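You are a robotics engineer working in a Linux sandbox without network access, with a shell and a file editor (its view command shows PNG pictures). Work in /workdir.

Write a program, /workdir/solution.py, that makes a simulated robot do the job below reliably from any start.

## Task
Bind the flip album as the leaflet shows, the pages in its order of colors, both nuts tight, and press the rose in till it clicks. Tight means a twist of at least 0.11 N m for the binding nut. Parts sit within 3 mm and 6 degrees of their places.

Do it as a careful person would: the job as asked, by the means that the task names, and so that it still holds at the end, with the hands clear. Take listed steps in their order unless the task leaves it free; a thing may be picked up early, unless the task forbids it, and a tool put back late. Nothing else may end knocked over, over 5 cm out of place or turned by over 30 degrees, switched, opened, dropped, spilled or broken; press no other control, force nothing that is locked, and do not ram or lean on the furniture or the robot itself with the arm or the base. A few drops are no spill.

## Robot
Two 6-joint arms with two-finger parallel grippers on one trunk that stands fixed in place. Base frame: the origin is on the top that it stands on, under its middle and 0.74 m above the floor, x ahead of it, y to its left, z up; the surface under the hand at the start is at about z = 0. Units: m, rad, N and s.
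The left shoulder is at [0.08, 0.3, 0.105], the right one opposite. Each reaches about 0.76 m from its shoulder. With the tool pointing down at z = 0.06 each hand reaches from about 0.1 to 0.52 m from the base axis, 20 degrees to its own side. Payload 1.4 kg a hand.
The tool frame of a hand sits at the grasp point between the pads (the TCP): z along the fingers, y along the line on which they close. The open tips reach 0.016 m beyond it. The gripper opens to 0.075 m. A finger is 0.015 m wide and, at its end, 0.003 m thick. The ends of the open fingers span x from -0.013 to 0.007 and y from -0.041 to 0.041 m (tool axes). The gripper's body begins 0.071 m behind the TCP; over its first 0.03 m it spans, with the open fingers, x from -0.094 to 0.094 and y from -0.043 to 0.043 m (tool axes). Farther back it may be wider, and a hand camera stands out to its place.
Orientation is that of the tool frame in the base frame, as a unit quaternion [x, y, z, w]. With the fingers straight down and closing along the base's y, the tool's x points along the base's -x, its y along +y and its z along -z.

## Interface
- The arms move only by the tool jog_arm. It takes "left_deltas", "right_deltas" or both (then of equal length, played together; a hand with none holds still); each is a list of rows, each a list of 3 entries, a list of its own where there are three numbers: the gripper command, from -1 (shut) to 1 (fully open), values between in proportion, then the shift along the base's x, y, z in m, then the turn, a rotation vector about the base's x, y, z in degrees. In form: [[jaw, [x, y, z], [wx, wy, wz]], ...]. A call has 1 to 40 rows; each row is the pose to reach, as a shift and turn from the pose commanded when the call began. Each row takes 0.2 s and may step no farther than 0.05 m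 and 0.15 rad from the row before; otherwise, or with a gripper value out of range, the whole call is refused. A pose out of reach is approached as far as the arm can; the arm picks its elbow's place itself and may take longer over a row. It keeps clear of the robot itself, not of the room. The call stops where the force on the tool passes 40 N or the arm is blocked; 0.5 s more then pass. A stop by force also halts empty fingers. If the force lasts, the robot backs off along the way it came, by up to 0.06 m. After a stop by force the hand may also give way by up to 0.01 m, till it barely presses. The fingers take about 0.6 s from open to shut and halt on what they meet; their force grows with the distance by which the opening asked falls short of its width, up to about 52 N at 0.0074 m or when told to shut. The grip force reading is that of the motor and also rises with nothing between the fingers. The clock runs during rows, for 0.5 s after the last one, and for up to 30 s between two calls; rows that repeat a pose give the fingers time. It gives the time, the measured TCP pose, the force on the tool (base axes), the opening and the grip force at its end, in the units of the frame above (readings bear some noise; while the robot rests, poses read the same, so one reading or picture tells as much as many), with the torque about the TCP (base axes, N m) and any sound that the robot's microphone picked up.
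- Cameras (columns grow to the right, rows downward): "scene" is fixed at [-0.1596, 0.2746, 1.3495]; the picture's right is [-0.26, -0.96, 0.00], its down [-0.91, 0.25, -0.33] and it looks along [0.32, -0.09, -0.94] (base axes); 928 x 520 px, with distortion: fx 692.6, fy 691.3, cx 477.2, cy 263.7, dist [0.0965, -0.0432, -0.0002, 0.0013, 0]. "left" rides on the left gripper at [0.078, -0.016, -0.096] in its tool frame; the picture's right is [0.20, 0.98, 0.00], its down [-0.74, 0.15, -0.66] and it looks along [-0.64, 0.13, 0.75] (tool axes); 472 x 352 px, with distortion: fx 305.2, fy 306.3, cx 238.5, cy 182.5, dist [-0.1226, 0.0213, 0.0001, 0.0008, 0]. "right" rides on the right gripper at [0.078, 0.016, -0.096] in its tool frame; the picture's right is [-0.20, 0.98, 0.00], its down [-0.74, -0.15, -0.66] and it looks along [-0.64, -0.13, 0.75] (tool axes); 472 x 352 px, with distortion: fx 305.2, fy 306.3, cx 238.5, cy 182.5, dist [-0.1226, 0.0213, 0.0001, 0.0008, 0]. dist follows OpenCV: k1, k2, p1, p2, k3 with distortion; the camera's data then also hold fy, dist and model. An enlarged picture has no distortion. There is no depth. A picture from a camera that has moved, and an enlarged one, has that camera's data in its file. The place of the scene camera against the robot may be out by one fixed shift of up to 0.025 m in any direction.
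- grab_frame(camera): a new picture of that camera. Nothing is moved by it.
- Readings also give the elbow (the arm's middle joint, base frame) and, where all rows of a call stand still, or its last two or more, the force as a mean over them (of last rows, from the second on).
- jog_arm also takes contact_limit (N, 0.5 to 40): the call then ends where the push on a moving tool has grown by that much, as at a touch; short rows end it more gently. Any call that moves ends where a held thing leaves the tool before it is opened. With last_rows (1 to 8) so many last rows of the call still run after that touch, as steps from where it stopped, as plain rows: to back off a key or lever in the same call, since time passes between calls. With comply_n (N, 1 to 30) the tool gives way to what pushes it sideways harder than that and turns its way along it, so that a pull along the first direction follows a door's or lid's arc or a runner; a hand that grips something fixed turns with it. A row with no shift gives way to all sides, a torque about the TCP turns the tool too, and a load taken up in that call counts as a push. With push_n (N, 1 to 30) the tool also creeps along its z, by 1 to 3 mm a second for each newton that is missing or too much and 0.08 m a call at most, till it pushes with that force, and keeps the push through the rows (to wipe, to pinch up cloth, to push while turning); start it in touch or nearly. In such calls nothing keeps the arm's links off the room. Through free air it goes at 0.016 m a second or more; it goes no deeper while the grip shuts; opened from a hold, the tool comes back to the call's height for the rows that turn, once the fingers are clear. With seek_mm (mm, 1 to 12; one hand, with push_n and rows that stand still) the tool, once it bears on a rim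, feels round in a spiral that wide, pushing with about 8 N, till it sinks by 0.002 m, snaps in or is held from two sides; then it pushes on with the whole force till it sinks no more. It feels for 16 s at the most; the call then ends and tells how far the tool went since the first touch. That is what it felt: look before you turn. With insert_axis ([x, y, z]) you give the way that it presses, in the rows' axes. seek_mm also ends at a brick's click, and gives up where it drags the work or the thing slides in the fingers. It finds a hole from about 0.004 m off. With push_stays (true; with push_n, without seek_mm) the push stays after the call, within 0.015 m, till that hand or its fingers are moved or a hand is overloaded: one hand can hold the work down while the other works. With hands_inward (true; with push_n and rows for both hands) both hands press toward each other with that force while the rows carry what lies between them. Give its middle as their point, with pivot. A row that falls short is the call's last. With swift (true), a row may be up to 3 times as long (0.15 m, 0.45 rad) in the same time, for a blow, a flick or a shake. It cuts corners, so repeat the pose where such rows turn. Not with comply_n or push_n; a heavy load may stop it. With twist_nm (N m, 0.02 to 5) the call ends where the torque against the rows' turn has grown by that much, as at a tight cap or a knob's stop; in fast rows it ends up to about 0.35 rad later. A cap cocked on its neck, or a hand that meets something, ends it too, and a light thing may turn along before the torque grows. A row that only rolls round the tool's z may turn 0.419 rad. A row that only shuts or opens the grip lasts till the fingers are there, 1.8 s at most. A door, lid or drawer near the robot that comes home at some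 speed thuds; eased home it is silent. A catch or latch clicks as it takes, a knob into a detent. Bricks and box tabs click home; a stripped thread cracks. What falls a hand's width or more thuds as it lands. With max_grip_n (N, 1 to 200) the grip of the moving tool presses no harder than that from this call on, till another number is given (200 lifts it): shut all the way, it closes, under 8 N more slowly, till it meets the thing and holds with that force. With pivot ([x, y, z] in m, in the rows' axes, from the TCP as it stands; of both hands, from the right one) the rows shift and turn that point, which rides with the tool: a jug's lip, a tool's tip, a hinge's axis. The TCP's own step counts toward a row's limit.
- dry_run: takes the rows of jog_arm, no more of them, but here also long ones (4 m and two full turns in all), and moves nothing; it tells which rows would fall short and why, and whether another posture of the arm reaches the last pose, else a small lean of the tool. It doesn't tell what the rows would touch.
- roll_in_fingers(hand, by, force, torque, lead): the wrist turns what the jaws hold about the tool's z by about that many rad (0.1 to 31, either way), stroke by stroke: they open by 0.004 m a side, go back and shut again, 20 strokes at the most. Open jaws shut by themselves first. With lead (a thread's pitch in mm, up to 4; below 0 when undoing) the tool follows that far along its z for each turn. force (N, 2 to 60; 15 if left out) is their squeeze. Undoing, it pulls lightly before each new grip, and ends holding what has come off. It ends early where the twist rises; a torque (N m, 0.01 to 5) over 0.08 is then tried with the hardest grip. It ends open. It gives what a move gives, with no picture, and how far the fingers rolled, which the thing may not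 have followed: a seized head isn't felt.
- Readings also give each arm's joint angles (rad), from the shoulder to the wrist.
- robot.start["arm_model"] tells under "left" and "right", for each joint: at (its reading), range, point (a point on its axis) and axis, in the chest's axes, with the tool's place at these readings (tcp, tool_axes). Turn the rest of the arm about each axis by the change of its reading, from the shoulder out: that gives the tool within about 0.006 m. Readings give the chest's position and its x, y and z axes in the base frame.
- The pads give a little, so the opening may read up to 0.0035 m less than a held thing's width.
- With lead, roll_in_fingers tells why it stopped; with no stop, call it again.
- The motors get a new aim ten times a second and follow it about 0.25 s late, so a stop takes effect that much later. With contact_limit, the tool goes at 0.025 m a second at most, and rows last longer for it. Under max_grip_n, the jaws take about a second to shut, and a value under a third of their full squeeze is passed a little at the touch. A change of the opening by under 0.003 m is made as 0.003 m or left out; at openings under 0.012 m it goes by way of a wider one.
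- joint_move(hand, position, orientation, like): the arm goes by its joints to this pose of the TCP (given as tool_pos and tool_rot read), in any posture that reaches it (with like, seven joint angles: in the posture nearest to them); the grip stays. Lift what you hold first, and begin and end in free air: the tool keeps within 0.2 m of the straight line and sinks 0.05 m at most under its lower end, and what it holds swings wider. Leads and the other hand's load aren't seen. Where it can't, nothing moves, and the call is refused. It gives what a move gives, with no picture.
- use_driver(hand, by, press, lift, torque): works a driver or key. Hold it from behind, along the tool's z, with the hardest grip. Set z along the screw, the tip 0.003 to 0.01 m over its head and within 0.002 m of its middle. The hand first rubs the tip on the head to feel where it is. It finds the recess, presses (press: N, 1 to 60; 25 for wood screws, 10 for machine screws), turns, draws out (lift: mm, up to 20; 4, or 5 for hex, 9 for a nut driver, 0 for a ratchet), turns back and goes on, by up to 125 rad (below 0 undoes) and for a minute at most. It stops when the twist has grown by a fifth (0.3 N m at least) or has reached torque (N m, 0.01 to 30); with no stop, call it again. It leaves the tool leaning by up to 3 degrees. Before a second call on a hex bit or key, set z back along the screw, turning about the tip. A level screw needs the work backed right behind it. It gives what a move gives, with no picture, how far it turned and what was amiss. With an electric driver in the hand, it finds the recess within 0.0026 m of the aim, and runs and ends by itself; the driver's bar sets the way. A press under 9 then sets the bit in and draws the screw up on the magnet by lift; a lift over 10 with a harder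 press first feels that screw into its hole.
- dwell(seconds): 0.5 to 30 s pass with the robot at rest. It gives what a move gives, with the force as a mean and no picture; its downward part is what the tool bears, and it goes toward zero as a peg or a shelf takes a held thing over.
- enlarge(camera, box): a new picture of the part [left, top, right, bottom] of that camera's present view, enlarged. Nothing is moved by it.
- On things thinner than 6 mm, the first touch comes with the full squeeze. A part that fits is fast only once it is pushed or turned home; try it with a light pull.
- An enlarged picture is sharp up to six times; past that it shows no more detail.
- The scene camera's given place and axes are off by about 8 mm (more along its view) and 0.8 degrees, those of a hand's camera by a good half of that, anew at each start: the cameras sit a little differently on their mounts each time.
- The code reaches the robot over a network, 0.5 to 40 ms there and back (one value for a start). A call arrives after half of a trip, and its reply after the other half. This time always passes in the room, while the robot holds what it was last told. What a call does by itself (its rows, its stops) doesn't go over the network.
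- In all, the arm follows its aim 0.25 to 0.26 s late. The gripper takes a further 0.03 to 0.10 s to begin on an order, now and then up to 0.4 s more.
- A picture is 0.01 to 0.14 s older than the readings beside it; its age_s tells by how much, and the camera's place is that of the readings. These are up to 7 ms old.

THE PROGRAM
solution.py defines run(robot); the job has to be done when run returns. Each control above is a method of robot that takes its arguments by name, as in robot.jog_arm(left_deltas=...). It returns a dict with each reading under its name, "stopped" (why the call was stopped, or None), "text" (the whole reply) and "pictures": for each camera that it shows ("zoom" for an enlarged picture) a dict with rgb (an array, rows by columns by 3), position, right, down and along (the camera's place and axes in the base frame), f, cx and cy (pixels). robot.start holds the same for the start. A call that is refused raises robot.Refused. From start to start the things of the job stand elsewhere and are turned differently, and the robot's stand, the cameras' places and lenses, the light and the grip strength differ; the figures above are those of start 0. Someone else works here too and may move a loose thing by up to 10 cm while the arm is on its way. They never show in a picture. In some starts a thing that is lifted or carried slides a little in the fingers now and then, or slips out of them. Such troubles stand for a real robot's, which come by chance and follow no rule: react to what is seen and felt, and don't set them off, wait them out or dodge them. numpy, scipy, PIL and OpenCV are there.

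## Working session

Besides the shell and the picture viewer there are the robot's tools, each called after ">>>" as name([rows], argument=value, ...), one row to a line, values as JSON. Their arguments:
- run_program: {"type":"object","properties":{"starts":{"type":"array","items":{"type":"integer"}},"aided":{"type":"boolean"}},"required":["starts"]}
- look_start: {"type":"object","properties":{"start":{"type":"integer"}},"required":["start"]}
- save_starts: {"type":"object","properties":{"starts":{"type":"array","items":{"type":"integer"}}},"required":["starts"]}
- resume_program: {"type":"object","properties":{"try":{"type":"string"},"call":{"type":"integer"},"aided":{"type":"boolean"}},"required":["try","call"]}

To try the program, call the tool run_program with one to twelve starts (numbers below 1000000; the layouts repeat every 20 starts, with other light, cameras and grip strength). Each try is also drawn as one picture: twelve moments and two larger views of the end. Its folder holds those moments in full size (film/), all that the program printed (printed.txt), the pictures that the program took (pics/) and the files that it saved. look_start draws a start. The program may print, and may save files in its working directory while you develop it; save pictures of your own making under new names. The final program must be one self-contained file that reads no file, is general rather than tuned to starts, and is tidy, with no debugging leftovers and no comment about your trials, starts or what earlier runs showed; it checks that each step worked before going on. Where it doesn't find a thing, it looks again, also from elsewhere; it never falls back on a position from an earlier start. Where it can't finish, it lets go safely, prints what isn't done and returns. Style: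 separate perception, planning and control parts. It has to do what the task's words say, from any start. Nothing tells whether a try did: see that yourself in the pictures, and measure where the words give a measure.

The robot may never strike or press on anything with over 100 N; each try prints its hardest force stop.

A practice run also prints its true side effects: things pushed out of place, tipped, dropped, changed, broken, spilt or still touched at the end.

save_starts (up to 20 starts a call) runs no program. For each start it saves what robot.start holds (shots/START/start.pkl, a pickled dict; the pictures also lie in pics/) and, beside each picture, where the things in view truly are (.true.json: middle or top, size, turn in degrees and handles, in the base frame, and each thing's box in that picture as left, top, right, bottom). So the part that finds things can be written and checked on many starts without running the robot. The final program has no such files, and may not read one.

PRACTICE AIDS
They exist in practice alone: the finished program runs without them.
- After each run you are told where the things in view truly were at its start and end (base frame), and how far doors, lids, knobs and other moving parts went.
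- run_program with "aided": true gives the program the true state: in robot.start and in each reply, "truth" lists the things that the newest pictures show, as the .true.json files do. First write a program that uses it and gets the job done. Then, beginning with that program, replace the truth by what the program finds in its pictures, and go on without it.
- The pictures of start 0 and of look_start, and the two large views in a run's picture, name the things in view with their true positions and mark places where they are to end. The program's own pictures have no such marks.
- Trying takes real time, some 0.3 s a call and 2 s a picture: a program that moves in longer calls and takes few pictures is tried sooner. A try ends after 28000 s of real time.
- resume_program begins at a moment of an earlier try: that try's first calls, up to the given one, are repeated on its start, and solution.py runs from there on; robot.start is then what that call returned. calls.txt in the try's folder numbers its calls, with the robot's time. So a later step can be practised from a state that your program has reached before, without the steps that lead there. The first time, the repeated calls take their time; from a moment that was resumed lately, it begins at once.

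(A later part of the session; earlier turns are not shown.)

```bash
cd /workdir; cat src/l_fit.py src/m_nuts.py
```

```text
class Fitting(Step):
    """Brings a round part to its seat on top of the album. foot is where its lowest point is to be."""

    def seat_for(self, thing, grip, foot):
        """How a part held with a grip is to stand in the album's frame, or None where the arm cannot do that."""
        if grip.pitch > 38 * DEG:
            return None
        bearing = self.arm.chain.bearing(apply(self.album.place, foot)) - yaw_of(self.album.place)
        for swing in sorted(range(-105, 106, 15), key=lambda swing: abs(swing + 60)):
            seat = flat_pose(*(foot - EZ * thing.model.foot), bearing + swing * DEG + np.pi - yaw_of(grip.hand))
            if self.handler.reaches(self.arm, raised(self.album.place @ seat @ grip.hand, 2 * MM), thing.model.width + 6 * MM,
                                    thing, lift=25 * MM, room=1 * MM):
                return seat
        return None

    def hover(self, thing, seat, height):
        """Measures a held part and the album, then holds the part that high above a seat."""
        self.handler.carry(self.arm, thing, raised(self.album.place @ seat, height + 18 * MM), SAFE_HEIGHT)
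        self.work.check_posts(thing)
        foot = pose(None, EZ * thing.model.foot)
        goal, held = self.album.place @ seat @ foot, self.arm.held @ foot
        hand = pose(goal[:3, :3] @ held[:3, :3].T) if tilt_of(self.arm.hand @ held) > 4 * DEG else pose(self.arm.hand[:3, :3])
        self.arm.settle(shifted(hand, goal[:3, 3] + EZ * height - apply(hand, held[:3, 3])), 0.6 * MM, stages=1)
        say("   hover", self.foot_offset(thing, seat) * 1e3)

    def foot_offset(self, thing, seat):
        foot = EZ * thing.model.foot
        return apply(inverse(self.album.place) @ self.arm.hand @ self.arm.held, foot) - apply(seat, foot)

    def release(self, thing, seat):
        thing.place = self.album.place @ seat
        self.handler.let_go(self.arm, thing.model.width + 7 * MM)

    def is_seated(self, thing, foot):
        """Looks at the album; tells whether the part stands upright at its seat."""
        if not self.work.was_delivered(thing):
            return False
        seat = pose(None, foot - EZ * thing.model.foot)
        view = self.work.view_with(self.album.with_fitting(thing.model, seat))
        thing.place = goal = self.album.place @ seat
        if not self.work.lookout.sight(self.arm, thing, view):
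            self.work.lookout.locate(thing)
        say("seated", thing.name, (thing.position - goal[:3, 3]) * 1e3, tilt_of(thing.place) / DEG)
        return length((thing.position - goal[:3, 3])[:2]) < 7 * MM and tilt_of(thing.place) < 15 * DEG

    def bring(self, thing, foot, deliver):
        self.work.set_up()
        self.handler.bring(thing, lambda grip: self.seat_for(thing, grip, foot) is not None,
                           lambda grip: deliver(thing, self.seat_for(thing, grip, foot)), lambda: self.is_seated(thing, foot))

    def book(self, thing, foot):
        """From now on the part counts as one with the album."""
        self.album.fittings.append((thing.model, pose(None, foot - EZ * thing.model.foot)))
        self.world.things.remove(thing)


class Screwing(Fitting):
    """Puts a nut on a post and screws it down, stroke by stroke.

    Toward the end of the thread the hand presses on the nut, so that the light album cannot turn along.
    """

    THREAD_START = 47.5 * MM
    HALF_WAY = 45 * MM
    SWING = 2.05
    FREE_STROKES = 6
    OPENING = 38 * MM
    TIGHT = 0.11
    ALBUM_PRIOR = pose_information(3 * MM, 3 * MM, 1 * MM, 0.2 * DEG, 0.2 * DEG, 5 * DEG)

    def __init__(self, work, hole):
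        super().__init__(work)
        self.hole, self.idle_torques, self.twists, self.short_steps = hole, [], [0.0], 0

    @property
    def head(self):
        return apply(self.album.place, self.hole + EZ * (self.HALF_WAY - NUT.foot))

    @property
    def stroke_start(self):
        return pose(hand_rotation(self.arm.chain.bearing(self.head) + self.SWING), self.head + EZ * (TIP - 5 * MM))

    @property
    def swing_left(self):
        return wrap(yaw_of(self.arm.hand) - np.pi - self.arm.chain.bearing(self.head)) + self.SWING

    def drop_on_post(self, nut, seat):
        for _ in range(3):
            self.hover(nut, seat, POST_TOP + 3 * MM - self.THREAD_START)
            self.arm.lower(self.foot_offset(nut, seat)[2], overtravel=1 * MM, step=2 * MM)
            say("   in", self.foot_offset(nut, seat) * 1e3, self.arm.force)
            if self.foot_offset(nut, seat)[2] < 3 * MM:
                return self.release(nut, seat)
            say("MISSED", nut.name)
            self.arm.slide(raised(self.arm.hand, 20 * MM), step=5 * MM)
        raise Setback

    def take_nut(self, force):
        """Winds the wrist back, looks where the album lies and grips the nut. Gives its axis in the hand's frame, or None."""
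        arm, album = self.arm, self.album
        joints = arm.chain.solve(raised(self.stroke_start, 22 * MM))
        arm.jaw = self.OPENING
        if joints is None or not arm.travel(joints, hand_points(arm.jaw), self.world.obstacles(album), height=0.07, swift=True):
            return None
        view = arm.look()
        fit = album.fit(view, inverse(view.camera) @ album.place, (10, 7, 5, 3, 2), information=self.ALBUM_PRIOR)
        say("album", fit.share, fit.count, pose_vector(inverse(album.place) @ fit.world), nut_truth(arm.robot))
        if fit.share < 0.6 or fit.spread > 1.0 * MM:
            return None
        album.place = levelled(fit.world, MAT_TOP)
        if not arm.settle(raised(self.stroke_start, 13 * MM), 2 * MM, stages=1, run_up=5 * MM):
            return None
        arm.lower(arm.hand[2, 3] - self.stroke_start[2, 3], overtravel=1.5 * MM)
        say("   off", pose_vector(inverse(self.stroke_start) @ arm.hand))
        checkpoint("stroke")
        arm.set_jaw(0, force)
        return apply(inverse(arm.hand), self.head) * (1, 0, 1) if arm.holds(NUT.width) else None

    def is_tight(self):
        """By the twists of the last steps: well above the mark, or above it so long that something slips."""
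        return ((self.twists[-1] > 1.8 * self.TIGHT and self.twists[-2] > self.TIGHT)
                or min(self.twists[-7:]) > 1.2 * self.TIGHT)

    def turn_pressing(self, axis):
        """One stroke in steps, which get short where the twist rises."""
        arm, height = self.arm, self.arm.hand[2, 3]
        while self.swing_left > 0.12 and height - arm.hand[2, 3] < 9 * MM and not self.is_tight():
            push = 26 if self.short_steps else 22
            if arm.force[2] < 0.7 * push:
                arm.press(push, 1.0)
            if self.short_steps:
                arm.roll(axis, 0.15, push_n=push)
            elif arm.roll(axis, min(self.swing_left, 1.38), push_n=push, twist_nm=0.15):
                self.idle_torques.append(arm.torque[2])
            else:
                self.short_steps = 4
                continue
            self.twists.append(arm.torque[2] - np.median(self.idle_torques + [0.06, 0.06]))
            self.short_steps = 3 if self.twists[-1] > 0.08 else max(self.short_steps - 1, 0)
            say("   roll", self.swing_left, "tw", arm.torque[2], self.twists[-1], arm.force, arm.opening, (arm.hand[2, 3] - height) * 1e3,
                (arm.look(), nut_truth(arm.robot))[1] if self.short_steps else "")
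        arm.stop_pressing()
        say("   eased", arm.force, (arm.hand[2, 3] - height) * 1e3)

    def screw_down(self):
        arm, strokes = self.arm, 0
        for _ in range(20):
            free = strokes < self.FREE_STROKES
            axis = self.take_nut(25 if free else 200)
            if axis is not None:
                strokes += 1
                if free:
                    arm.roll(axis, self.swing_left, sink=8 * MM, swift=True)
                else:
                    self.turn_pressing(axis)
            arm.set_jaw(self.OPENING)
            say("   open", arm.force, (arm.hand[2, 3] - self.stroke_start[2, 3]) * 1e3)
            arm.slide(raised(arm.hand, max(self.stroke_start[2, 3] + 22 * MM - arm.hand[2, 3], 0)))
            if self.is_tight():
                return
            if axis is None:
                self.work.find_album()
                self.work.set_up()
        raise Unfinished("the nut does not get tight")

    def fasten(self):
        nut = min(self.world.named("nut"), key=lambda nut: self.arm.chain.radius(nut.position))
        self.bring(nut, self.hole + EZ * self.THREAD_START, self.drop_on_post)
        self.book(nut, self.hole + EZ * self.HALF_WAY)
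        checkpoint("nut on")
        self.screw_down()


class Decorating(Fitting):
    """Sets the rose into its hole in the front cover and presses it home."""

    @property
    def has_clicked(self):
        return any(word in sound for sound in self.arm.sounds for word in ("snap", "click"))

    def press(self, steps):
        for force, options in steps:
            if not self.has_clicked:
                self.arm.press(force, 1.4, **options)
                say("   press", force, options, self.arm.force, self.arm.hand[2, 3] * 1e3, self.arm.sounds)
        self.arm.stop_pressing()

    def insert(self, rose, seat):
        self.hover(rose, seat, 7 * MM)
        self.arm.sounds.clear()
        self.arm.lower(self.foot_offset(rose, seat)[2] - 1.5 * MM, overtravel=0, step=1.5 * MM)
        say("   in", self.foot_offset(rose, seat) * 1e3, self.arm.force)
        self.press([(7, {}), (12, {}), (16, {"seek_mm": 3})])
        self.release(rose, seat)

    def press_on_top(self, foot):
        top = foot + EZ * (ROSE.top - ROSE.foot + 2 * MM)
        self.work.touch(top)
        self.press([(force, {}) for force in (8, 12, 16, 20, 25, 30)])
        self.arm.slide(raised(self.arm.hand, 25 * MM))

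    def decorate(self):
        rose, foot = self.world.named("rose")[0], apply(self.album.layers[-1][1], ROSE_HOLE)
        for _ in range(4):
            self.bring(rose, foot, self.insert)
            if not self.has_clicked:
                self.press_on_top(foot)
            if self.has_clicked and self.is_seated(rose, foot):
                return self.book(rose, foot)
            rose.lost = True
        raise Unfinished("the rose does not click in")
```

```bash
cd /workdir; cat src/g_control.py src/i_handle.py
```

```text
# ----------------------------------------------------------------------------------------------- control

class Arm:
    """Moves one arm by its calibrated model, makes up for the friction of its joints and takes its pictures."""

    LAG = np.array([5, 9, 12, 7, 8, 7]) * 1e-3
    GIVE = 0.9 * MM

    def __init__(self, robot, side):
        self.robot, self.side = robot, side
        self.chain, self.sounds = CalibratedChain(robot.start, side), []
        self.note(robot.start)
        self.given_mount = inverse(self.reading) @ View(robot.start["pictures"][side]).reported
        self.mount = self.given_mount
        self.aim, self.goal, self.sense, self.doubt = self.reading, self.joints, np.zeros(6), 0.9
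        self.jaw, self.held, self.parked = FULL_OPENING, None, True
        self.views = weakref.WeakSet()

    def note(self, reply):
        self.reply = reply
        self.reading = pose(Rotation.from_quat(reply[self.side + "_tool_rot"]).as_matrix(), reply[self.side + "_tool_pos"])
        coarse = np.array(reply[self.side + "_joint angles"])[Chain.USED]
        self.joints = 0.3 * coarse + 0.7 * self.chain.plain.nearest(self.reading, coarse, spare=-0.2)[0]
        self.opening = reply[self.side + "_opening"]
        self.sounds += [str(reply["heard"])] if reply.get("heard") else []
        self.force, self.torque = (np.array(reply[self.side + name]) for name in ("_wrist_force", "_wrist_torque"))

    @property
    def hand(self):
        return self.chain.hand(self.joints)

    def look(self):
        return self.adopt(View(self.robot.grab_frame(camera=self.side)["pictures"][self.side]))

    def look_closely(self, view, target, size):
        """An enlarged picture of what lies round a point that the present view shows."""
        whole = np.array([view.width, view.height])
        half = whole / 2 * np.clip(size * view.focal[1] / view.height / apply(inverse(view.camera), target)[2], 1 / 6, 0.7)
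        low = np.clip(view.project(target) - half, 0, whole - 2 * half)
        box = [int(value) for value in (*low, *(low + 2 * half))]
        return self.adopt(View(self.robot.enlarge(camera=self.side, box=box)["pictures"]["zoom"]))

    def adopt(self, view):
        view.joints, view.opening = self.joints, self.opening
        self.views.add(view)
        self.update(view)
        return view

    def update(self, view):
        view.camera = self.chain.hand(view.joints) @ self.mount
        view.hide_fingers(self.mount)

    def commands(self, path, pace=1):
        """Poses that lead each joint by its lag, close enough together to be rows."""
        poses = [self.aim]
        for joints in path:
            step = joints - self.goal
            self.sense = np.where(np.abs(step) > 0.0012, np.sign(step), self.sense)
            self.goal = joints
            last, target = poses[-1], self.chain.plain.hand(joints + self.LAG * self.sense)
            gap = pose_vector(inverse(last) @ target)
            count = int(max(length(gap[:3]) / 0.048, length(gap[3:]) / 0.145) / pace) + 1
            poses += [between(last, target, (index + 1) / count) for index in range(count)]
        return poses[1:]

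    def row(self, aim):
        return [2 * self.jaw / FULL_OPENING - 1, (aim[:3, 3] - self.aim[:3, 3]).tolist(),
                (turn_vector(aim[:3, :3] @ self.aim[:3, :3].T) / DEG).tolist()]

    def jog(self, rows, aim, **options):
        """Tells whether the rows, which end at the aim, ran without a stop."""
        self.note(self.robot.jog_arm(**{self.side + "_deltas": rows}, **options))
        self.aim, self.parked = aim, False
        arrived = not self.reply["stopped"] and "out of reach" not in self.reply["text"]
        if not arrived:
            self.lose_aim()
        return arrived

    def follow(self, path, free=True, **options):
        """Runs through joint angles; tells whether it got to the end without a stop."""
        pace = 2 if options.get("swift") else 1
        poses = self.commands(path[::-pace][::-1] or [self.goal], pace)
        for first in range(0, len(poses), 40):
            part = poses[first:first + 40]
            if not self.jog([self.row(aim) for aim in part], part[-1], **options):
                return False
        if free:
            self.aim = between(self.aim, self.chain.plain.hand(self.joints + self.LAG * self.sense), self.doubt)
            self.doubt = max(0.3, 0.6 * self.doubt)
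        return True

    def lose_aim(self):
        """The robot has set a new aim by itself; the next free moves will show where."""
        self.aim, self.goal, self.sense, self.doubt = self.reading, self.joints, np.zeros(6), 0.9

    def rebase(self):
        """Makes the next move start from where the hand is, not from where it was sent."""
        self.goal = self.joints
        self.aim = self.chain.plain.hand(self.joints + self.LAG * self.sense)

    def try_out(self, path):
        rows = [self.row(self.chain.plain.hand(joints)) for joints in path[::-1][::len(path) // 40 + 1][::-1]]
        try:
            return self.robot.dry_run(**{self.side + "_deltas": rows})["text"]
        except self.robot.Refused:
            return ""

    def travel(self, joints, points, obstacles, height=SAFE_HEIGHT, **options):
        """Takes the best way that the robot's own body leaves free; tells whether it arrived."""
        for path in routes(self.chain, self.goal, joints, points, obstacles, height):
            if "would meet" not in self.try_out(path):
                return self.follow(path + [joints] * (4 if options else 1), **options)
        return False

    def holds(self, width):
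        return abs(self.opening - width + 1.2 * MM) < 3 * MM

    def slide(self, hand, step=10 * MM, lever=0.1, **options):
        return self.follow(straight_line(self.chain, self.goal, hand, step, lever), **options)

    def ease_to(self, hand, run_up=9 * MM, stages=3):
        """Comes to a pose from above in stages, each joint moving one way only, and corrects the aim after each."""
        joints = self.chain.nearest(hand, self.goal, spare=0.015)[0]
        way = joints - self.chain.nearest(raised(hand, run_up), joints, spare=0.015)[0]
        way = np.where(np.abs(way) > 0.003, np.sign(way), 1) * np.maximum(np.abs(way), 0.009)
        path = straight_line(self.chain, self.goal, self.chain.hand(joints - 1.4 * way), 15 * MM)
        for left in np.linspace(1, 0, stages + 1):
            self.doubt = max(self.doubt, 0.6)
            if not self.follow(path + [joints - left * way] * 2):
                return False
            path = []
        return True

    def settle(self, hand, tolerance=1.0 * MM, **approach):
        """Tells whether the hand came to a pose closely enough; its height counts half."""
        for _ in range(3):
            if not self.ease_to(hand, **approach):
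                return False
            if gap_between(raised(self.hand, (hand[2, 3] - self.hand[2, 3]) / 2), hand) < tolerance:
                return True
        return gap_between(self.hand, hand) < 3 * tolerance

    def lower(self, distance, overtravel=3 * MM, step=3 * MM, **options):
        """Goes on straight down from where the hand is; it may come to rest on something."""
        self.rebase()
        goal = raised(self.hand, -distance)
        extra = 0.0
        while self.slide(raised(goal, -extra), step, free=False, **options):
            missing = self.hand[2, 3] - goal[2, 3]
            if missing < 0.4 * MM or extra >= overtravel:
                return True
            extra = min(extra + missing + 0.3 * MM, overtravel)
        return False

    def touch_down(self):
        """Goes down till the hand or its load meets something."""
        self.lower(self.hand[2, 3] - TIP, overtravel=0, step=5 * MM, contact_limit=6)

    def roll(self, axis, angle, sink=0.0, **options):
        """Turns clockwise about the vertical through a point of the hand, then stands still for a steady reading."""
        self.rebase()
        path = roll_about(self.chain, self.joints, axis, angle, sink)
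        return self.follow(path + path[-1:] * 2, free=False, **options)

    def press(self, force, seconds, **options):
        """Pushes along the fingers. The robot moves its aim for that, and leaves it there."""
        return self.jog([self.row(self.aim)] * round(seconds / 0.2), self.aim, push_n=force, **options)

    def stop_pressing(self):
        """Takes the aim back along the force on the hand till that is gone."""
        for _ in range(4):
            if length(self.force) > 2.5:
                aim = shifted(self.aim, self.force * self.GIVE)
                self.jog([self.row(aim)] * 2, aim)
        self.lose_aim()

    def set_jaw(self, opening, force=None):
        """Moves the fingers, with the joints' lead taken back so that the hand stays where it is."""
        self.goal, self.sense = self.joints, np.zeros(6)
        aim = self.commands([self.goal])[-1]
        rows = [self.row(aim)]
        self.jaw = float(np.clip(opening, 0, FULL_OPENING))
        self.jog(rows + [self.row(aim)] * 3, aim, **({} if force is None else {"max_grip_n": force}))


# ----------------------------------------------------------------------------------------------- handling

HELD_PRIOR = pose_information(4 * MM, 0.7 * MM, 3 * MM, 2 * DEG, 8 * DEG, 1.5 * DEG)
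JUST_GRIPPED_PRIOR = pose_information(3 * MM, 0.7 * MM, 0.6 * MM, 2 * DEG, 4 * DEG, 1.5 * DEG)
CARRY_HEIGHT = 55 * MM


class Setback(Exception):
    """A part has slipped, or what it was meant for is not as expected."""


class Handler:
    """Picks things up, carries them and puts them down."""

    def __init__(self, lookout, keep_off):
        self.lookout, self.world, self.keep_off = lookout, lookout.world, keep_off
        self.left = lookout.arms[0]

    def reaches(self, arm, hand, opening, *left_out, **limits):
        joints = can_work_at(arm.chain, hand, opening, self.world.obstacles(*left_out), **limits)
        return joints is not None and self.lookout.may_stand_at(arm, joints)

    def choose_grip(self, arm, thing, suits, view=None, skip=0):
        """The cheapest grip that the arm can take and that suits what comes next, or None."""
        if arm.chain.radius(thing.position) > 0.66:
            return None
        grips, lift = (board_grips(thing), 15 * MM) if isinstance(thing, Flat) else (turned_grips(thing, arm.chain, view), 30 * MM)
        good = (grip for grip in sorted(grips, key=lambda grip: grip.cost)
                if self.reaches(arm, thing.place @ grip.hand, grip.opening, thing, lift=lift, room=grip.room) and suits(grip))
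        first = list(itertools.islice(good, skip + 1))
        return first[-1] if first else None

    def approach(self, arm, thing, grip):
        """Goes above a thing and looks at it; gives the picture if it lies as thought, else finds it anew."""
        hand, before = thing.place @ grip.hand, thing.place
        above = arm.chain.nearest(backed_off(hand, 70 * MM if isinstance(thing, Album) else 45 * MM), arm.chain.solve(hand), lever=0.02)[0]
        self.lookout.make_room_for(arm)
        arm.jaw = max(grip.opening, 50 * MM) if isinstance(thing, Round) else grip.opening
        if not arm.travel(above, hand_points(arm.jaw), self.world.obstacles()):
            return None
        view = arm.look()
        if not (self.lookout.sight(arm, thing, view) or self.lookout.spot(arm, thing, view)):
            self.lookout.locate(thing)
            return None
        turned = length(before[:3, 2] - thing.place[:3, 2]) / 3 if isinstance(thing, Round) else gap_between(before, thing.place) * 12
        return view if length(before[:3, 3] - thing.position) < 8 * MM and turned < 0.1 else None

    def pick(self, arm, thing, suits):
        """Takes a thing with a grip that suits what comes next and lifts it a little; None where there is none."""
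        for attempt in range(7):
            grip = self.choose_grip(arm, thing, suits, skip=attempt // 2)
            if grip is None:
                return None
            view = self.approach(arm, thing, grip)
            grip = view and self.choose_grip(arm, thing, suits, view, skip=attempt // 2)
            if not grip:
                continue
            hand, arm.jaw = thing.place @ grip.hand, grip.opening
            if length(turn_vector(hand[:3, :3] @ arm.hand[:3, :3].T)) > 12 * DEG and not self.approach(arm, thing, grip):
                continue
            if self.grasp(arm, thing, grip, shifted(hand, thing.position - (hand @ inverse(grip.hand))[:3, 3])):
                return grip
            self.let_go(arm, grip.opening)
        raise Unfinished(f"could not pick up the {thing.name}")

    def grasp(self, arm, thing, grip, hand):
        arm.jaw = grip.opening
        if not arm.settle(raised(hand, 20 * MM if isinstance(thing, Round) else 12 * MM), 1.5 * MM, stages=1):
            return False
        arm.lower(arm.hand[2, 3] - hand[2, 3], overtravel=1.5 * MM)
        arm.set_jaw(0, grip.force)
        say("grip", thing.name, grip.cost, arm.opening, arm.reply[arm.side + "_grip_force"], pose_vector(inverse(hand) @ arm.hand))
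        self.lookout.calibration.disturb()
        arm.held = inverse(arm.hand) @ thing.place
        arm.held[1, 3] = inverse(grip.hand)[1, 3]
        if isinstance(thing, Round):
            axis = arm.held[:3, 2]
            arm.held[:3, :3] = turn(np.cross(axis, unit(axis * (1, 0, 1)))) @ arm.held[:3, :3]
        prior = JUST_GRIPPED_PRIOR if isinstance(thing, Round) else HELD_PRIOR
        if not (arm.holds(thing.model.width) and self.measure_held(arm, thing, arm.look(), prior)):
            return False
        arm.slide(raised(hand, 15 * MM), step=5 * MM)
        return True

    def let_go(self, arm, opening, rise=25 * MM):
        arm.set_jaw(opening)
        arm.held = None
        arm.slide(raised(arm.hand, rise / 2), step=6 * MM, lever=0.03)
        arm.slide(backed_off(arm.hand, rise / 2), lever=0.03)

    def carry(self, arm, thing, hand, height=CARRY_HEIGHT):
        joints = arm.chain.nearest(hand, arm.chain.seed(hand), lever=0.03)[0]
        points = np.vstack([hand_points(thing.model.width), apply(arm.held, thing.model.points)])
        if not (arm.holds(thing.model.width) and arm.travel(joints, points, self.world.obstacles(thing), height)):
            raise Setback

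    def measure_held(self, arm, thing, view, prior=HELD_PRIOR):
        """Updates how a thing sits in the fingers; tells whether the picture shows it there."""
        if isinstance(thing, Round):
            view = arm.look_closely(view, (arm.hand @ arm.held)[:3, 3], CLOSE_UP)
        fits = []
        for reaches in ((5, 3, 2), (16, 12, 8, 5, 3, 2)):
            fits.append(thing.fit(view, inverse(arm.mount) @ arm.held, reaches, information=prior))
            say("held", fits[-1].share, fits[-1].count, pose_vector(inverse(arm.held) @ arm.mount @ fits[-1].seen))
            if fits[-1].share > 0.7:
                break
        fit = max(fits, key=lambda fit: fit.share)
        if fit.share < 0.5 or fit.count < 18:
            return False
        held = arm.mount @ fit.seen
        if isinstance(thing, Round):
            # The outline of a small part tells little about its distance, which is therefore left to the prior.
            sight, axes = held[:3, 3] - arm.mount[:3, 3], arm.held[:3, :3]
            weights = axes @ (prior.diagonal()[:3] * (1, 0, 1) * (sight @ axes))
            held = shifted(held, -sight * ((held - arm.held)[:3, 3] @ weights) / (sight @ weights))
            say("   moved", pose_vector(inverse(arm.held) @ held))
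        arm.held = held
        return True

    def check_held(self, arm, thing, strictly=True):
        """Gives a picture of a held thing, and measures that. Strictly, the picture has to show it."""
        view = arm.look()
        if not (arm.holds(thing.model.width) and (self.measure_held(arm, thing, view) or not strictly)):
            raise Setback
        return view

    def put(self, arm, thing, place, grip):
        """Sets a held thing down. Where the floor is higher than thought, the arm's give takes that up."""
        self.carry(arm, thing, raised(place @ grip.hand, 20 * MM), height=45 * MM)
        self.measure_held(arm, thing, arm.look())
        arm.ease_to(raised(place @ grip.hand, 10 * MM), stages=1)
        floor = lowest(place, thing.model.points)
        arm.lower(min(lowest(arm.hand @ arm.held, thing.model.points) - floor,
                      lowest(arm.hand, hand_points(grip.opening)) - min(floor, MAT_TOP) + 1 * MM), overtravel=1 * MM)
        thing.place = arm.hand @ arm.held if isinstance(thing, Round) else place
        self.let_go(arm, grip.opening)

    def attempt(self, arm, thing, suits, deliver):
        """Picks a thing up and delivers it; tells whether there was a grip for that.

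        After a setback the thing goes back where it came from, or is looked for if it has left the hand.
        """
        grip = self.pick(arm, thing, suits)
        if grip is None:
            return False
        origin = thing.place
        for step in (lambda: deliver(grip), lambda: self.put(arm, thing, origin, grip)):
            try:
                step()
                return True
            except Setback:
                say("SETBACK", thing.name, arm.opening, (arm.hand @ arm.held)[:3, 3])
                arm.set_jaw(0)
                if not arm.holds(thing.model.width):
                    break
                arm.slide(raised(arm.hand, max(CARRY_HEIGHT + 15 * MM - lowest(arm.hand @ arm.held, thing.model.points), 0)), 5 * MM)
        else:
            arm.touch_down()
        thing.place, thing.lost = arm.hand @ arm.held, True
        self.let_go(arm, grip.opening, 10 * MM)
        return True

    def free_spot(self, arm, thing):
        """A place on the table that this arm and the left one reach and that is seen to be bare."""
        spots = spots_for(thing, arm.chain, self.left.chain, self.world, self.keep_off)
        low, high = thing.model.bounds[:, :2] + np.array([[-12], [12]]) * MM
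        footprint = np.array([(x, y, 3 * MM) for x in np.arange(low[0], high[0], 5 * MM) for y in np.arange(low[1], high[1], 5 * MM)])
        for _ in range(5):
            view = self.lookout.look_at(arm, spots[0][:3, 3]) if spots else None
            for spot in spots if view else []:
                if view.is_bare(apply(spot, footprint)):
                    return spot
            spots = [spot for spot in spots if length(spot[:3, 3] - spots[0][:3, 3]) > 50 * MM]
        raise Unfinished(f"no room to set the {thing.name} down")

    def rearrange(self, thing):
        """Moves a thing to where the left arm gets at it well, and turns it as far upright as one move can."""
        options = [(self.choose_grip(arm, thing, lambda grip: True), arm) for arm in self.lookout.arms]
        for _, arm in sorted((option for option in options if option[0]), key=lambda option: option[0].cost):
            spot = self.free_spot(arm, thing)

            def way(grip):
                return next((place for place in ways_to_set_down(thing, grip, spot)
                             if self.reaches(arm, place @ grip.hand, grip.opening, thing, lift=25 * MM, room=5 * MM)), None)

            def deliver(grip):
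                place = way(grip)
                say("rearrange", thing.name, arm.side, place[:3, 3], grip.pitch / DEG, tilt_of(place) / DEG)
                self.put(arm, thing, place, grip)
                thing.lost = True

            if self.attempt(arm, thing, lambda grip: way(grip) is not None, deliver):
                return
        raise Unfinished(f"no way to take hold of the {thing.name}")

    def bring(self, thing, suits, deliver, is_done):
        """Has the left arm deliver a thing, as often as it takes till it is seen to be in its place."""
        for _ in range(10):
            if thing.lost:
                self.lookout.locate(thing)
            if not self.attempt(self.left, thing, suits, deliver):
                self.rearrange(thing)
            elif is_done():
                return
        raise Unfinished(f"the {thing.name} does not get to its place")
```

```bash
cd /workdir; cat src/j_place.py src/k_stack.py src/y_job.py src/z_main.py src/h_look.py
```

```text
# ----------------------------------------------------------------------------------------------- the job

POSTS_PRIOR = pose_information(1.5 * MM, 1.5 * MM, 0.4 * MM, 0.1 * DEG, 0.1 * DEG, 0.4 * DEG)


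class Workplace:
    """Keeps the album at its site on the mat, where the left arm works on it."""

    def __init__(self, lookout):
        self.lookout, self.world, self.arm = lookout, lookout.world, lookout.arms[0]
        self.album = self.world.named("back")[0]
        self.site = album_site(self.world, self.arm.chain)
        self.handler = Handler(lookout, self.site[:3, 3])

    def is_in_the_way(self, thing):
        boards = Obstacles([box for other in self.world.things if isinstance(other, Flat) for box in other.boxes()])
        return (boards.clearance(apply(thing.place, thing.model.points)) < 1.5 * MM
                or Obstacles(Album(self.site).boxes()).clearance(thing.position[None]) < 28 * MM)

    def clear_the_way(self):
        """Takes small parts off the boards and off the album's site."""
        for thing in self.world.things:
            for _ in range(3):
                if isinstance(thing, Round) and self.is_in_the_way(thing):
                    self.handler.rearrange(thing)
                    self.lookout.locate(thing)

    def view_album(self):
        """A picture from just above the album, along its spine."""
        arm, album = self.arm, self.album
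        hand = levelled(album.place) @ pose(hand_rotation(0), (-28 * MM, 0, album.height + 32 * MM))
        joints = arm.chain.solve(hand)
        self.lookout.make_room_for(arm)
        if arm.hand[2, 3] < hand[2, 3] - 2 * MM:
            arm.slide(raised(arm.hand, hand[2, 3] - arm.hand[2, 3]), lever=0.03)
        arm.jaw = FULL_OPENING
        if joints is not None and arm.travel(joints, hand_points(FULL_OPENING), self.world.obstacles(album), height=0.07):
            return arm.look()
        return self.lookout.look_at(arm, album.position) or arm.look()

    def find_album(self):
        for _ in range(4):
            view = self.view_album()
            if self.lookout.sight(self.arm, self.album, view):
                return view
            if not self.lookout.spot(self.arm, self.album, view):
                self.lookout.locate(self.album)
        raise Unfinished("cannot make out how the album lies")

    def is_at_site(self):
        offset = pose_vector(inverse(self.site) @ self.album.place)
        return (length(offset[:2]) < 30 * MM and abs(offset[2]) < 3.5 * MM
                and length(offset[3:5]) < 4 * DEG and abs(offset[5]) < 20 * DEG)

    def set_up(self):
        """Brings the album to its site unless it lies there."""
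        def suits(grip):
            return self.handler.reaches(self.arm, self.site @ grip.hand, grip.opening, self.album)

        def is_done():
            self.find_album()
            return self.is_at_site()

        if not self.is_at_site():
            self.handler.bring(self.album, suits, lambda grip: self.handler.put(self.arm, self.album, self.site, grip), is_done)

    def check_posts(self, thing):
        """Measures a held thing, and corrects the album's place from what shows of it beside that."""
        view = self.handler.check_held(self.arm, thing)
        hidden = view.hidden.copy()
        view.hide(apply(inverse(self.arm.mount) @ self.arm.held, thing.model.points), 4, hidden)
        fit = self.album.fit(view, inverse(view.camera) @ self.album.place, (5, 3, 2), hidden, information=POSTS_PRIOR)
        say("posts", fit.share, fit.count, self.album.share_of_posts(fit), pose_vector(inverse(self.album.place) @ fit.world))
        if not ((fit.count > 15 and fit.share > 0.45) or (fit.count > 6 and self.album.share_of_posts(fit) > 0.55)):
            raise Setback
        self.album.place = fit.world

    def was_delivered(self, thing):
        """Whether a thing was let go over the album. If not, the album is looked for and set up anew."""
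        if length((thing.position - self.album.position)[:2]) < 70 * MM:
            return True
        self.find_album()
        self.set_up()
        return False

    def view_with(self, expected, from_afar=False):
        """Looks at the album as it should be now, and gives the picture."""
        view = (from_afar and self.lookout.look_at(self.arm, self.album.position, 0.24)) or self.view_album()
        if self.lookout.sight(self.arm, expected, view) or self.lookout.spot(self.arm, expected, view):
            self.album.place = expected.place
        return view

    def touch(self, point):
        """Sets the tips of the shut fingers on a point of the album."""
        arm = self.arm
        hand = self.album.place @ tips_at(hand_rotation(0), *point)
        above = raised(hand, max(self.album.height - point[2], 0) + 8 * MM)
        arm.set_jaw(0)
        arm.slide(raised(above, 15 * MM), step=15 * MM)
        arm.settle(above, 1.0 * MM, stages=1)
        arm.lower(arm.hand[2, 3] - hand[2, 3], overtravel=3 * MM, step=4 * MM)


class Step:
    """A part of the job, done at the workplace."""

    def __init__(self, work):
        self.work, self.world, self.arm, self.album, self.handler = work, work.world, work.arm, work.album, work.handler


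ON_POSTS_PRIOR = pose_information(0.7 * MM, 0.7 * MM, 5 * MM, 2 * DEG, 5 * DEG, 0.5 * DEG)


class Stacking(Step):
    """Threads the boards onto the album's posts."""

    def seat_for(self, thing, grip):
        """How a board held with a grip is to lie in the album's frame, or None where the arm cannot do that."""
        album, seat = self.album, self.album.seat(thing.model, 0)
        for way in [seat, seat @ flat_pose(0, 0, 0, np.pi)] if thing.name == "spacer" else [seat]:
            hand = raised(album.place @ way, album.top) @ grip.hand
            if self.handler.reaches(self.arm, hand, grip.opening, album, thing, lift=POST_TOP + 14 * MM - album.top):
                return way
        return None

    def thread(self, thing, grip):
        """Brings a held board onto the posts and lets it go just above its place."""
        arm, album, board, seat = self.arm, self.album, thing.model, self.seat_for(thing, grip)

        def over(z, y=0.0):
            return album.place @ shifted(seat, (0, y, z))

        def hole_heights():
            return apply(inverse(over(POST_TOP)) @ arm.hand @ arm.held, board.holes())[:, 2]

        def offs():
            return (apply(inverse(over(POST_TOP)) @ arm.hand @ arm.held, board.holes()) - board.holes()).ravel() * 1e3

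        self.handler.carry(arm, thing, over(POST_TOP + 12 * MM, -45 * MM) @ grip.hand, SAFE_HEIGHT)
        for _ in range(5):
            self.work.check_posts(thing)
            arm.settle(over(POST_TOP + 4 * MM) @ inverse(arm.held), 0.7 * MM, stages=1)
            say("   hover", offs())
            arm.lower(hole_heights().max() + 7 * MM, overtravel=0)
            self.handler.check_held(arm, thing, strictly=False)
            say("   in", offs())
            if hole_heights().max() < -3.8 * MM:
                break
            say("MISSED", thing.name)
            arm.slide(raised(arm.hand, 20 * MM), step=5 * MM)
            arm.slide(over(POST_TOP + 12 * MM, -45 * MM) @ inverse(arm.held))
        else:
            raise Setback
        floor = album.position[2] + album.top + (4.5 if board.name == "spacer" else 0.5) * MM
        arm.lower(lowest(arm.hand, hand_points(board.width)) - floor, overtravel=0, step=4 * MM)
        say("   down", offs() + np.tile([0, 0, POST_TOP - album.top], 2) * 1e3)
        arm.set_jaw(board.width + 10 * MM)
        thing.place, arm.held = over(album.top), None

    def height_over_seat(self, thing, view):
        """How far a board on the posts stands above its seat; None unless the picture shows it on them."""
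        seat, holes = self.album.place @ self.album.seat(thing.model, self.album.top), thing.model.holes()
        for guess in (seat, *(seat @ pose(turn(EY * lean * DEG), EZ * 10 * MM) for lean in (-6, 0, 6))):
            fit = thing.fit(view, inverse(view.camera) @ guess, (8, 5, 3, 2), information=ON_POSTS_PRIOR)
            offsets = apply(inverse(seat) @ fit.world, holes) - holes
            say("layer", thing.name, fit.share, fit.count, offsets.ravel() * 1e3, tilt_of(fit.world) / DEG)
            if fit.share > 0.68 and np.abs(offsets[:, :2]).max() < 3.5 * MM and looks_right(view, thing.model, fit.seen):
                return np.abs(offsets[:, 2]).max()
        return None

    def is_stacked(self, thing):
        """Looks at the album; tells whether the board lies flat on it with the posts through its holes."""
        if not self.work.was_delivered(thing):
            return False
        doubts = 0
        while doubts < 4:
            stacked = self.album.with_layer(thing.model)
            height = self.height_over_seat(thing, self.work.view_with(stacked, from_afar=doubts == 2))
            if height is not None and height < 4 * MM:
                return True
            if height is not None:
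                say("PRESS", thing.name)
                self.work.touch((-8 * MM, HOLE_Y, stacked.top))
            doubts += 1 if height else 2
        thing.lost = True
        return False

    def stack(self, name):
        thing = max(self.world.named(name), key=lambda thing: thing.position[1])
        self.work.set_up()
        self.handler.bring(thing, lambda grip: self.seat_for(thing, grip) is not None,
                           lambda grip: self.thread(thing, grip), lambda: self.is_stacked(thing))
        self.album.layers = self.album.with_layer(thing.model).layers
        self.world.things.remove(thing)


class Job:
    """The steps in their order, and what is left of them."""

    def __init__(self, robot):
        self.arms = [Arm(robot, "left"), Arm(robot, "right")]
        self.lookout = Lookout(self.arms, World())
        self.work = None
        self.steps = ([("find the parts", self.prepare, ())]
                      + [(f"stack the {name}" + " page" * (name in PAGE_ORDER) + " cover" * (name == "front"), self.stack, (name,))
                         for name in LAYERS]
                      + [("tighten a nut", self.fasten, (hole,)) for hole in BOARDS["back"].holes()]
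                      + [("press the rose in", self.decorate, ())])

    def prepare(self):
        self.lookout.survey()
        self.work = Workplace(self.lookout)
        checkpoint("surveyed")
        self.work.clear_the_way()

    def stack(self, name):
        Stacking(self.work).stack(name)

    def fasten(self, hole):
        Screwing(self.work, hole).fasten()

    def decorate(self):
        Decorating(self.work).decorate()

    def do(self):
        while self.steps:
            title, step, arguments = self.steps[0]
            checkpoint(title)
            step(*arguments)
            self.steps.pop(0)

    def withdraw(self):
        """Sets down whatever a hand still holds, and takes both hands away."""
        for arm in self.arms:
            if arm.held is not None:
                arm.touch_down()
            if not arm.parked:
                arm.stop_pressing()
                arm.set_jaw(arm.opening + 12 * MM)
                arm.slide(raised(arm.hand, max(0.11 - arm.hand[2, 3], 0)), lever=0.03)
                self.lookout.park(arm)


def run(robot):
    job = Job(robot)
    try:
        job.do()
        print("The album is bound, both nuts are tight and the rose has clicked in.")
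    except (Unfinished, robot.Refused) as trouble:
        print(f"Stopped: {trouble}. Not done: " + ", ".join(title for title, _, _ in job.steps) + ".")
    finally:
        job.withdraw()
# ------------------------------------------------------------------------------------------------ looking

# Where each arm looks first, and where it looks for what is still missing: radius, bearing and roll in degrees.
SURVEY = {"left": [(0.40, -15, 0), (0.50, -42, 0), (0.40, -58, 0), (0.34, -55, -70), (0.25, -48, 0), (0.17, -45, 0),
                   (0.25, -10, 0), (0.30, 5, 70), (0.40, 25, 0), (0.18, 50, 0), (0.38, 55, 0)],
          "right": [(0.44, -2, 0), (0.42, 18, 0), (0.45, 42, 0), (0.36, 58, 50), (0.36, 48, -60), (0.24, 45, 0),
                    (0.20, 100, 0), (0.22, 5, 0)]}
OUTSKIRTS = {"left": [(0.11, 40, 0), (0.11, -30, 0), (0.20, -95, 0), (0.28, 30, -60), (0.22, 95, 0), (0.38, 85, 0),
                      (0.52, 55, 0), (0.52, 30, 0), (0.52, 5, 0)],
             "right": [(0.11, 0, 0), (0.11, 65, 0), (0.28, 75, 0), (0.33, 25, 60), (0.33, -8, 0), (0.54, 0, 0), (0.54, 18, 0)]}
CLOSE_UP = 75 * MM


class Unfinished(Exception):
    """A step failed for good."""


class Lookout:
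    """Finds things with the hands' cameras and keeps the world model and the calibration up to date."""

    def __init__(self, arms, world):
        self.arms, self.world = arms, world
        self.calibration = Calibration(arms)

    def park(self, arm):
        if not arm.parked:
            arm.jaw = FULL_OPENING
            arm.parked = arm.travel(arm.chain.rest, hand_points(FULL_OPENING), self.world.obstacles())

    def make_room_for(self, arm):
        for other in self.arms:
            if other is not arm:
                self.park(other)

    def may_stand_at(self, arm, joints):
        """Whether a hand stays clear of the other arm's parking place and of the body. Near that, the robot is asked."""
        hand = arm.chain.hand(joints)
        if (apply(hand, hand_points(FULL_OPENING))[:, 1] * np.sign(arm.chain.points[0, 1])).min() < -0.195:
            return False
        if arm.chain.radius(hand[:3, 3]) > 0.21 and length(hand[:2, 3]) > 0.19:
            return True
        self.make_room_for(arm)
        return "no clear posture" not in arm.try_out([joints])

    def look_at(self, arm, target, distance=0.27, roll=0.0):
        """A picture of a point, or None where the arm cannot see it."""
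        obstacles = self.world.obstacles()
        for joints in itertools.islice(viewpoints(arm.chain, arm.mount, target, distance, roll, obstacles), 25):
            self.make_room_for(arm)
            arm.jaw = FULL_OPENING
            if self.may_stand_at(arm, joints) and arm.travel(joints, hand_points(FULL_OPENING), obstacles):
                return arm.look()
        return None

    def look_with_either(self, target, roll=0.0):
        for arm in sorted(self.arms, key=lambda arm: arm.chain.radius(target) + 0.15 * arm.parked):
            view = self.look_at(arm, target, 0.25 + max(target[2] - 0.03, 0), roll)
            if view is not None:
                return arm, view
        return None, None

    def sweep(self, arm, targets):
        for radius, bearing, roll in targets[arm.side]:
            view = self.look_at(arm, arm.chain.around(radius, bearing * DEG, 0.01), roll=roll * DEG)
            if view is not None:
                yield view

    def views_for(self, hints):
        """Takes pictures of likely places, then of the first one's surroundings, then of the whole table."""
        targets = [(hint, 0) for hint in hints]
        if hints:
            targets += [(hints[0], 60), (hints[0], -60)] + [(hints[0] + np.r_[0.09 * out, 0], 0) for out in ring(6)]
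        for target, roll in targets:
            arm, view = self.look_with_either(target, roll * DEG)
            if view is not None:
                yield arm, view
        for targets in (OUTSKIRTS, SURVEY):
            for arm in sorted(self.arms, key=lambda arm: arm.chain.radius(hints[0]) if hints else 0):
                for view in self.sweep(arm, targets):
                    yield arm, view

    def sight(self, arm, thing, view):
        """Updates a thing's place from a picture; tells whether that shows it about where it was."""
        if isinstance(thing, Round):
            return self.sight_closely(arm, thing, view, thing.position, [thing.place])
        fit = thing.fit_near(view, thing.place)
        say("sight", thing.name, fit.share, fit.count, pose_vector(inverse(thing.place) @ fit.world), fit.world[2, 3] * 1e3, tilt_of(fit.world) / DEG)
        if not thing.is_clear(fit):
            return False
        thing.place = fit.world
        for level in (MAT_TOP, REST_TOP):
            if abs(thing.position[2] - level) < 2 * MM and tilt_of(thing.place) < 1.3 * DEG:
                mark = self.calibration.add(arm, fit, level)
                self.calibration.solve((4,))
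                thing.place = mark.place
        return True

    def sight_closely(self, arm, thing, view, point, known=()):
        if not view.shows(view.project(point)):
            return False
        fit = fit_turned(arm.look_closely(view, point, CLOSE_UP), thing.model, point, known)
        say("close", thing.name, fit.share, fit.count, fit.agreement, fit.world[:3, 3], tilt_of(fit.world) / DEG, lowest(fit.world, thing.model.points) * 1e3)
        if not (thing.is_clear(fit) and self.world.is_open(fit.world[:3, 3])) or self.world.is_taken(thing, fit.world[:3, 3]):
            return False
        thing.place = thing.resting(fit, (0, MAT_TOP, REST_TOP + 4 * MM))
        return True

    def candidates(self, thing, views):
        """Likely places of a round part in these pictures, the likeliest first."""
        points = []
        for score, point in sorted((entry for view in views for entry in turned_candidates(view, thing.model)), key=lambda entry: -entry[0]):
            if (score > 1.0 and self.world.is_open(point) and not self.world.is_taken(thing, point)
                    and all(length((point - other)[:2]) > 20 * MM for other in points)):
                points.append(point)
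        return points

    def spot(self, arm, thing, view):
        """Looks for a thing anywhere in a picture."""
        if isinstance(thing, Round):
            return any(self.sight_closely(arm, thing, view, point) for point in self.candidates(thing, [view])[:2])
        places = [fit.world for fit in thing.find(view) if not self.world.is_taken(thing, fit.world[:3, 3])]
        if places:
            thing.place = min(places, key=lambda place: length(place[:3, 3] - thing.position))
            say("spotted", thing.name, thing.position, turn_vector(thing.place[:3, :3]) / DEG)
        return bool(places)

    def locate(self, thing, hints=None):
        hints = [np.array([*thing.position[:2], 0.015])] if hints is None else hints
        if not any(self.spot(arm, thing, view) for arm, view in self.views_for(hints)):
            raise Unfinished(f"cannot find the {thing.name}")
        thing.lost = False

    def calibrate(self):
        """Looks over the table with both arms and calibrates them by the boards; gives the pictures and the boards."""
        views = {}
        for arm in self.arms:
            views[arm] = list(self.sweep(arm, SURVEY))
            arm.mount = inverse(locate_mount(views[arm], arm.given_mount).seen)
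            for view in views[arm]:
                arm.update(view)
                for fit in find_boards(view, PAGE_ORDER + ("front",), slack=3):
                    if fit.extent > 0.55:
                        self.calibration.add(arm, fit, REST_TOP, reach=0.1)
        self.calibration.solve((300, 100, 30, 10, 5))
        self.calibration.clear()
        fits = [(arm, fit) for arm in views for view in views[arm] for fit in find_boards(view, BOARDS)]
        for arm, fit in fits:
            if fit.model.name != "back":
                self.calibration.add(arm, fit, REST_TOP, reach=15 * MM)
        self.calibration.solve((10, 4, 4))
        return [view for arm in views for view in views[arm]], [fit for _, fit in fits]

    def survey(self):
        """Finds all parts of the album."""
        views, fits = self.calibrate()
        for name in ["back"] + LAYERS:
            thing = Album(np.eye(4)) if name == "back" else Flat(BOARDS[name], np.eye(4))
            own = [fit for fit in fits if fit.model.name == name and not self.world.is_taken(thing, fit.world[:3, 3])]
            if own:
                thing.place = min(own, key=lambda fit: fit.spread).world
            else:
                self.locate(thing, [twin.position for twin in self.world.named(name)])
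            self.world.things.append(thing)
            if abs(thing.position[2] - REST_TOP) < 4 * MM:
                self.world.fixed += rest_boxes(thing.model, levelled(thing.place, REST_TOP))
        self.world.add_kit()
        for part in (NUT, NUT, ROSE):
            thing = Round(part, np.eye(4))
            self.locate(thing, self.candidates(thing, views)[:3])
            self.world.things.append(thing)
```

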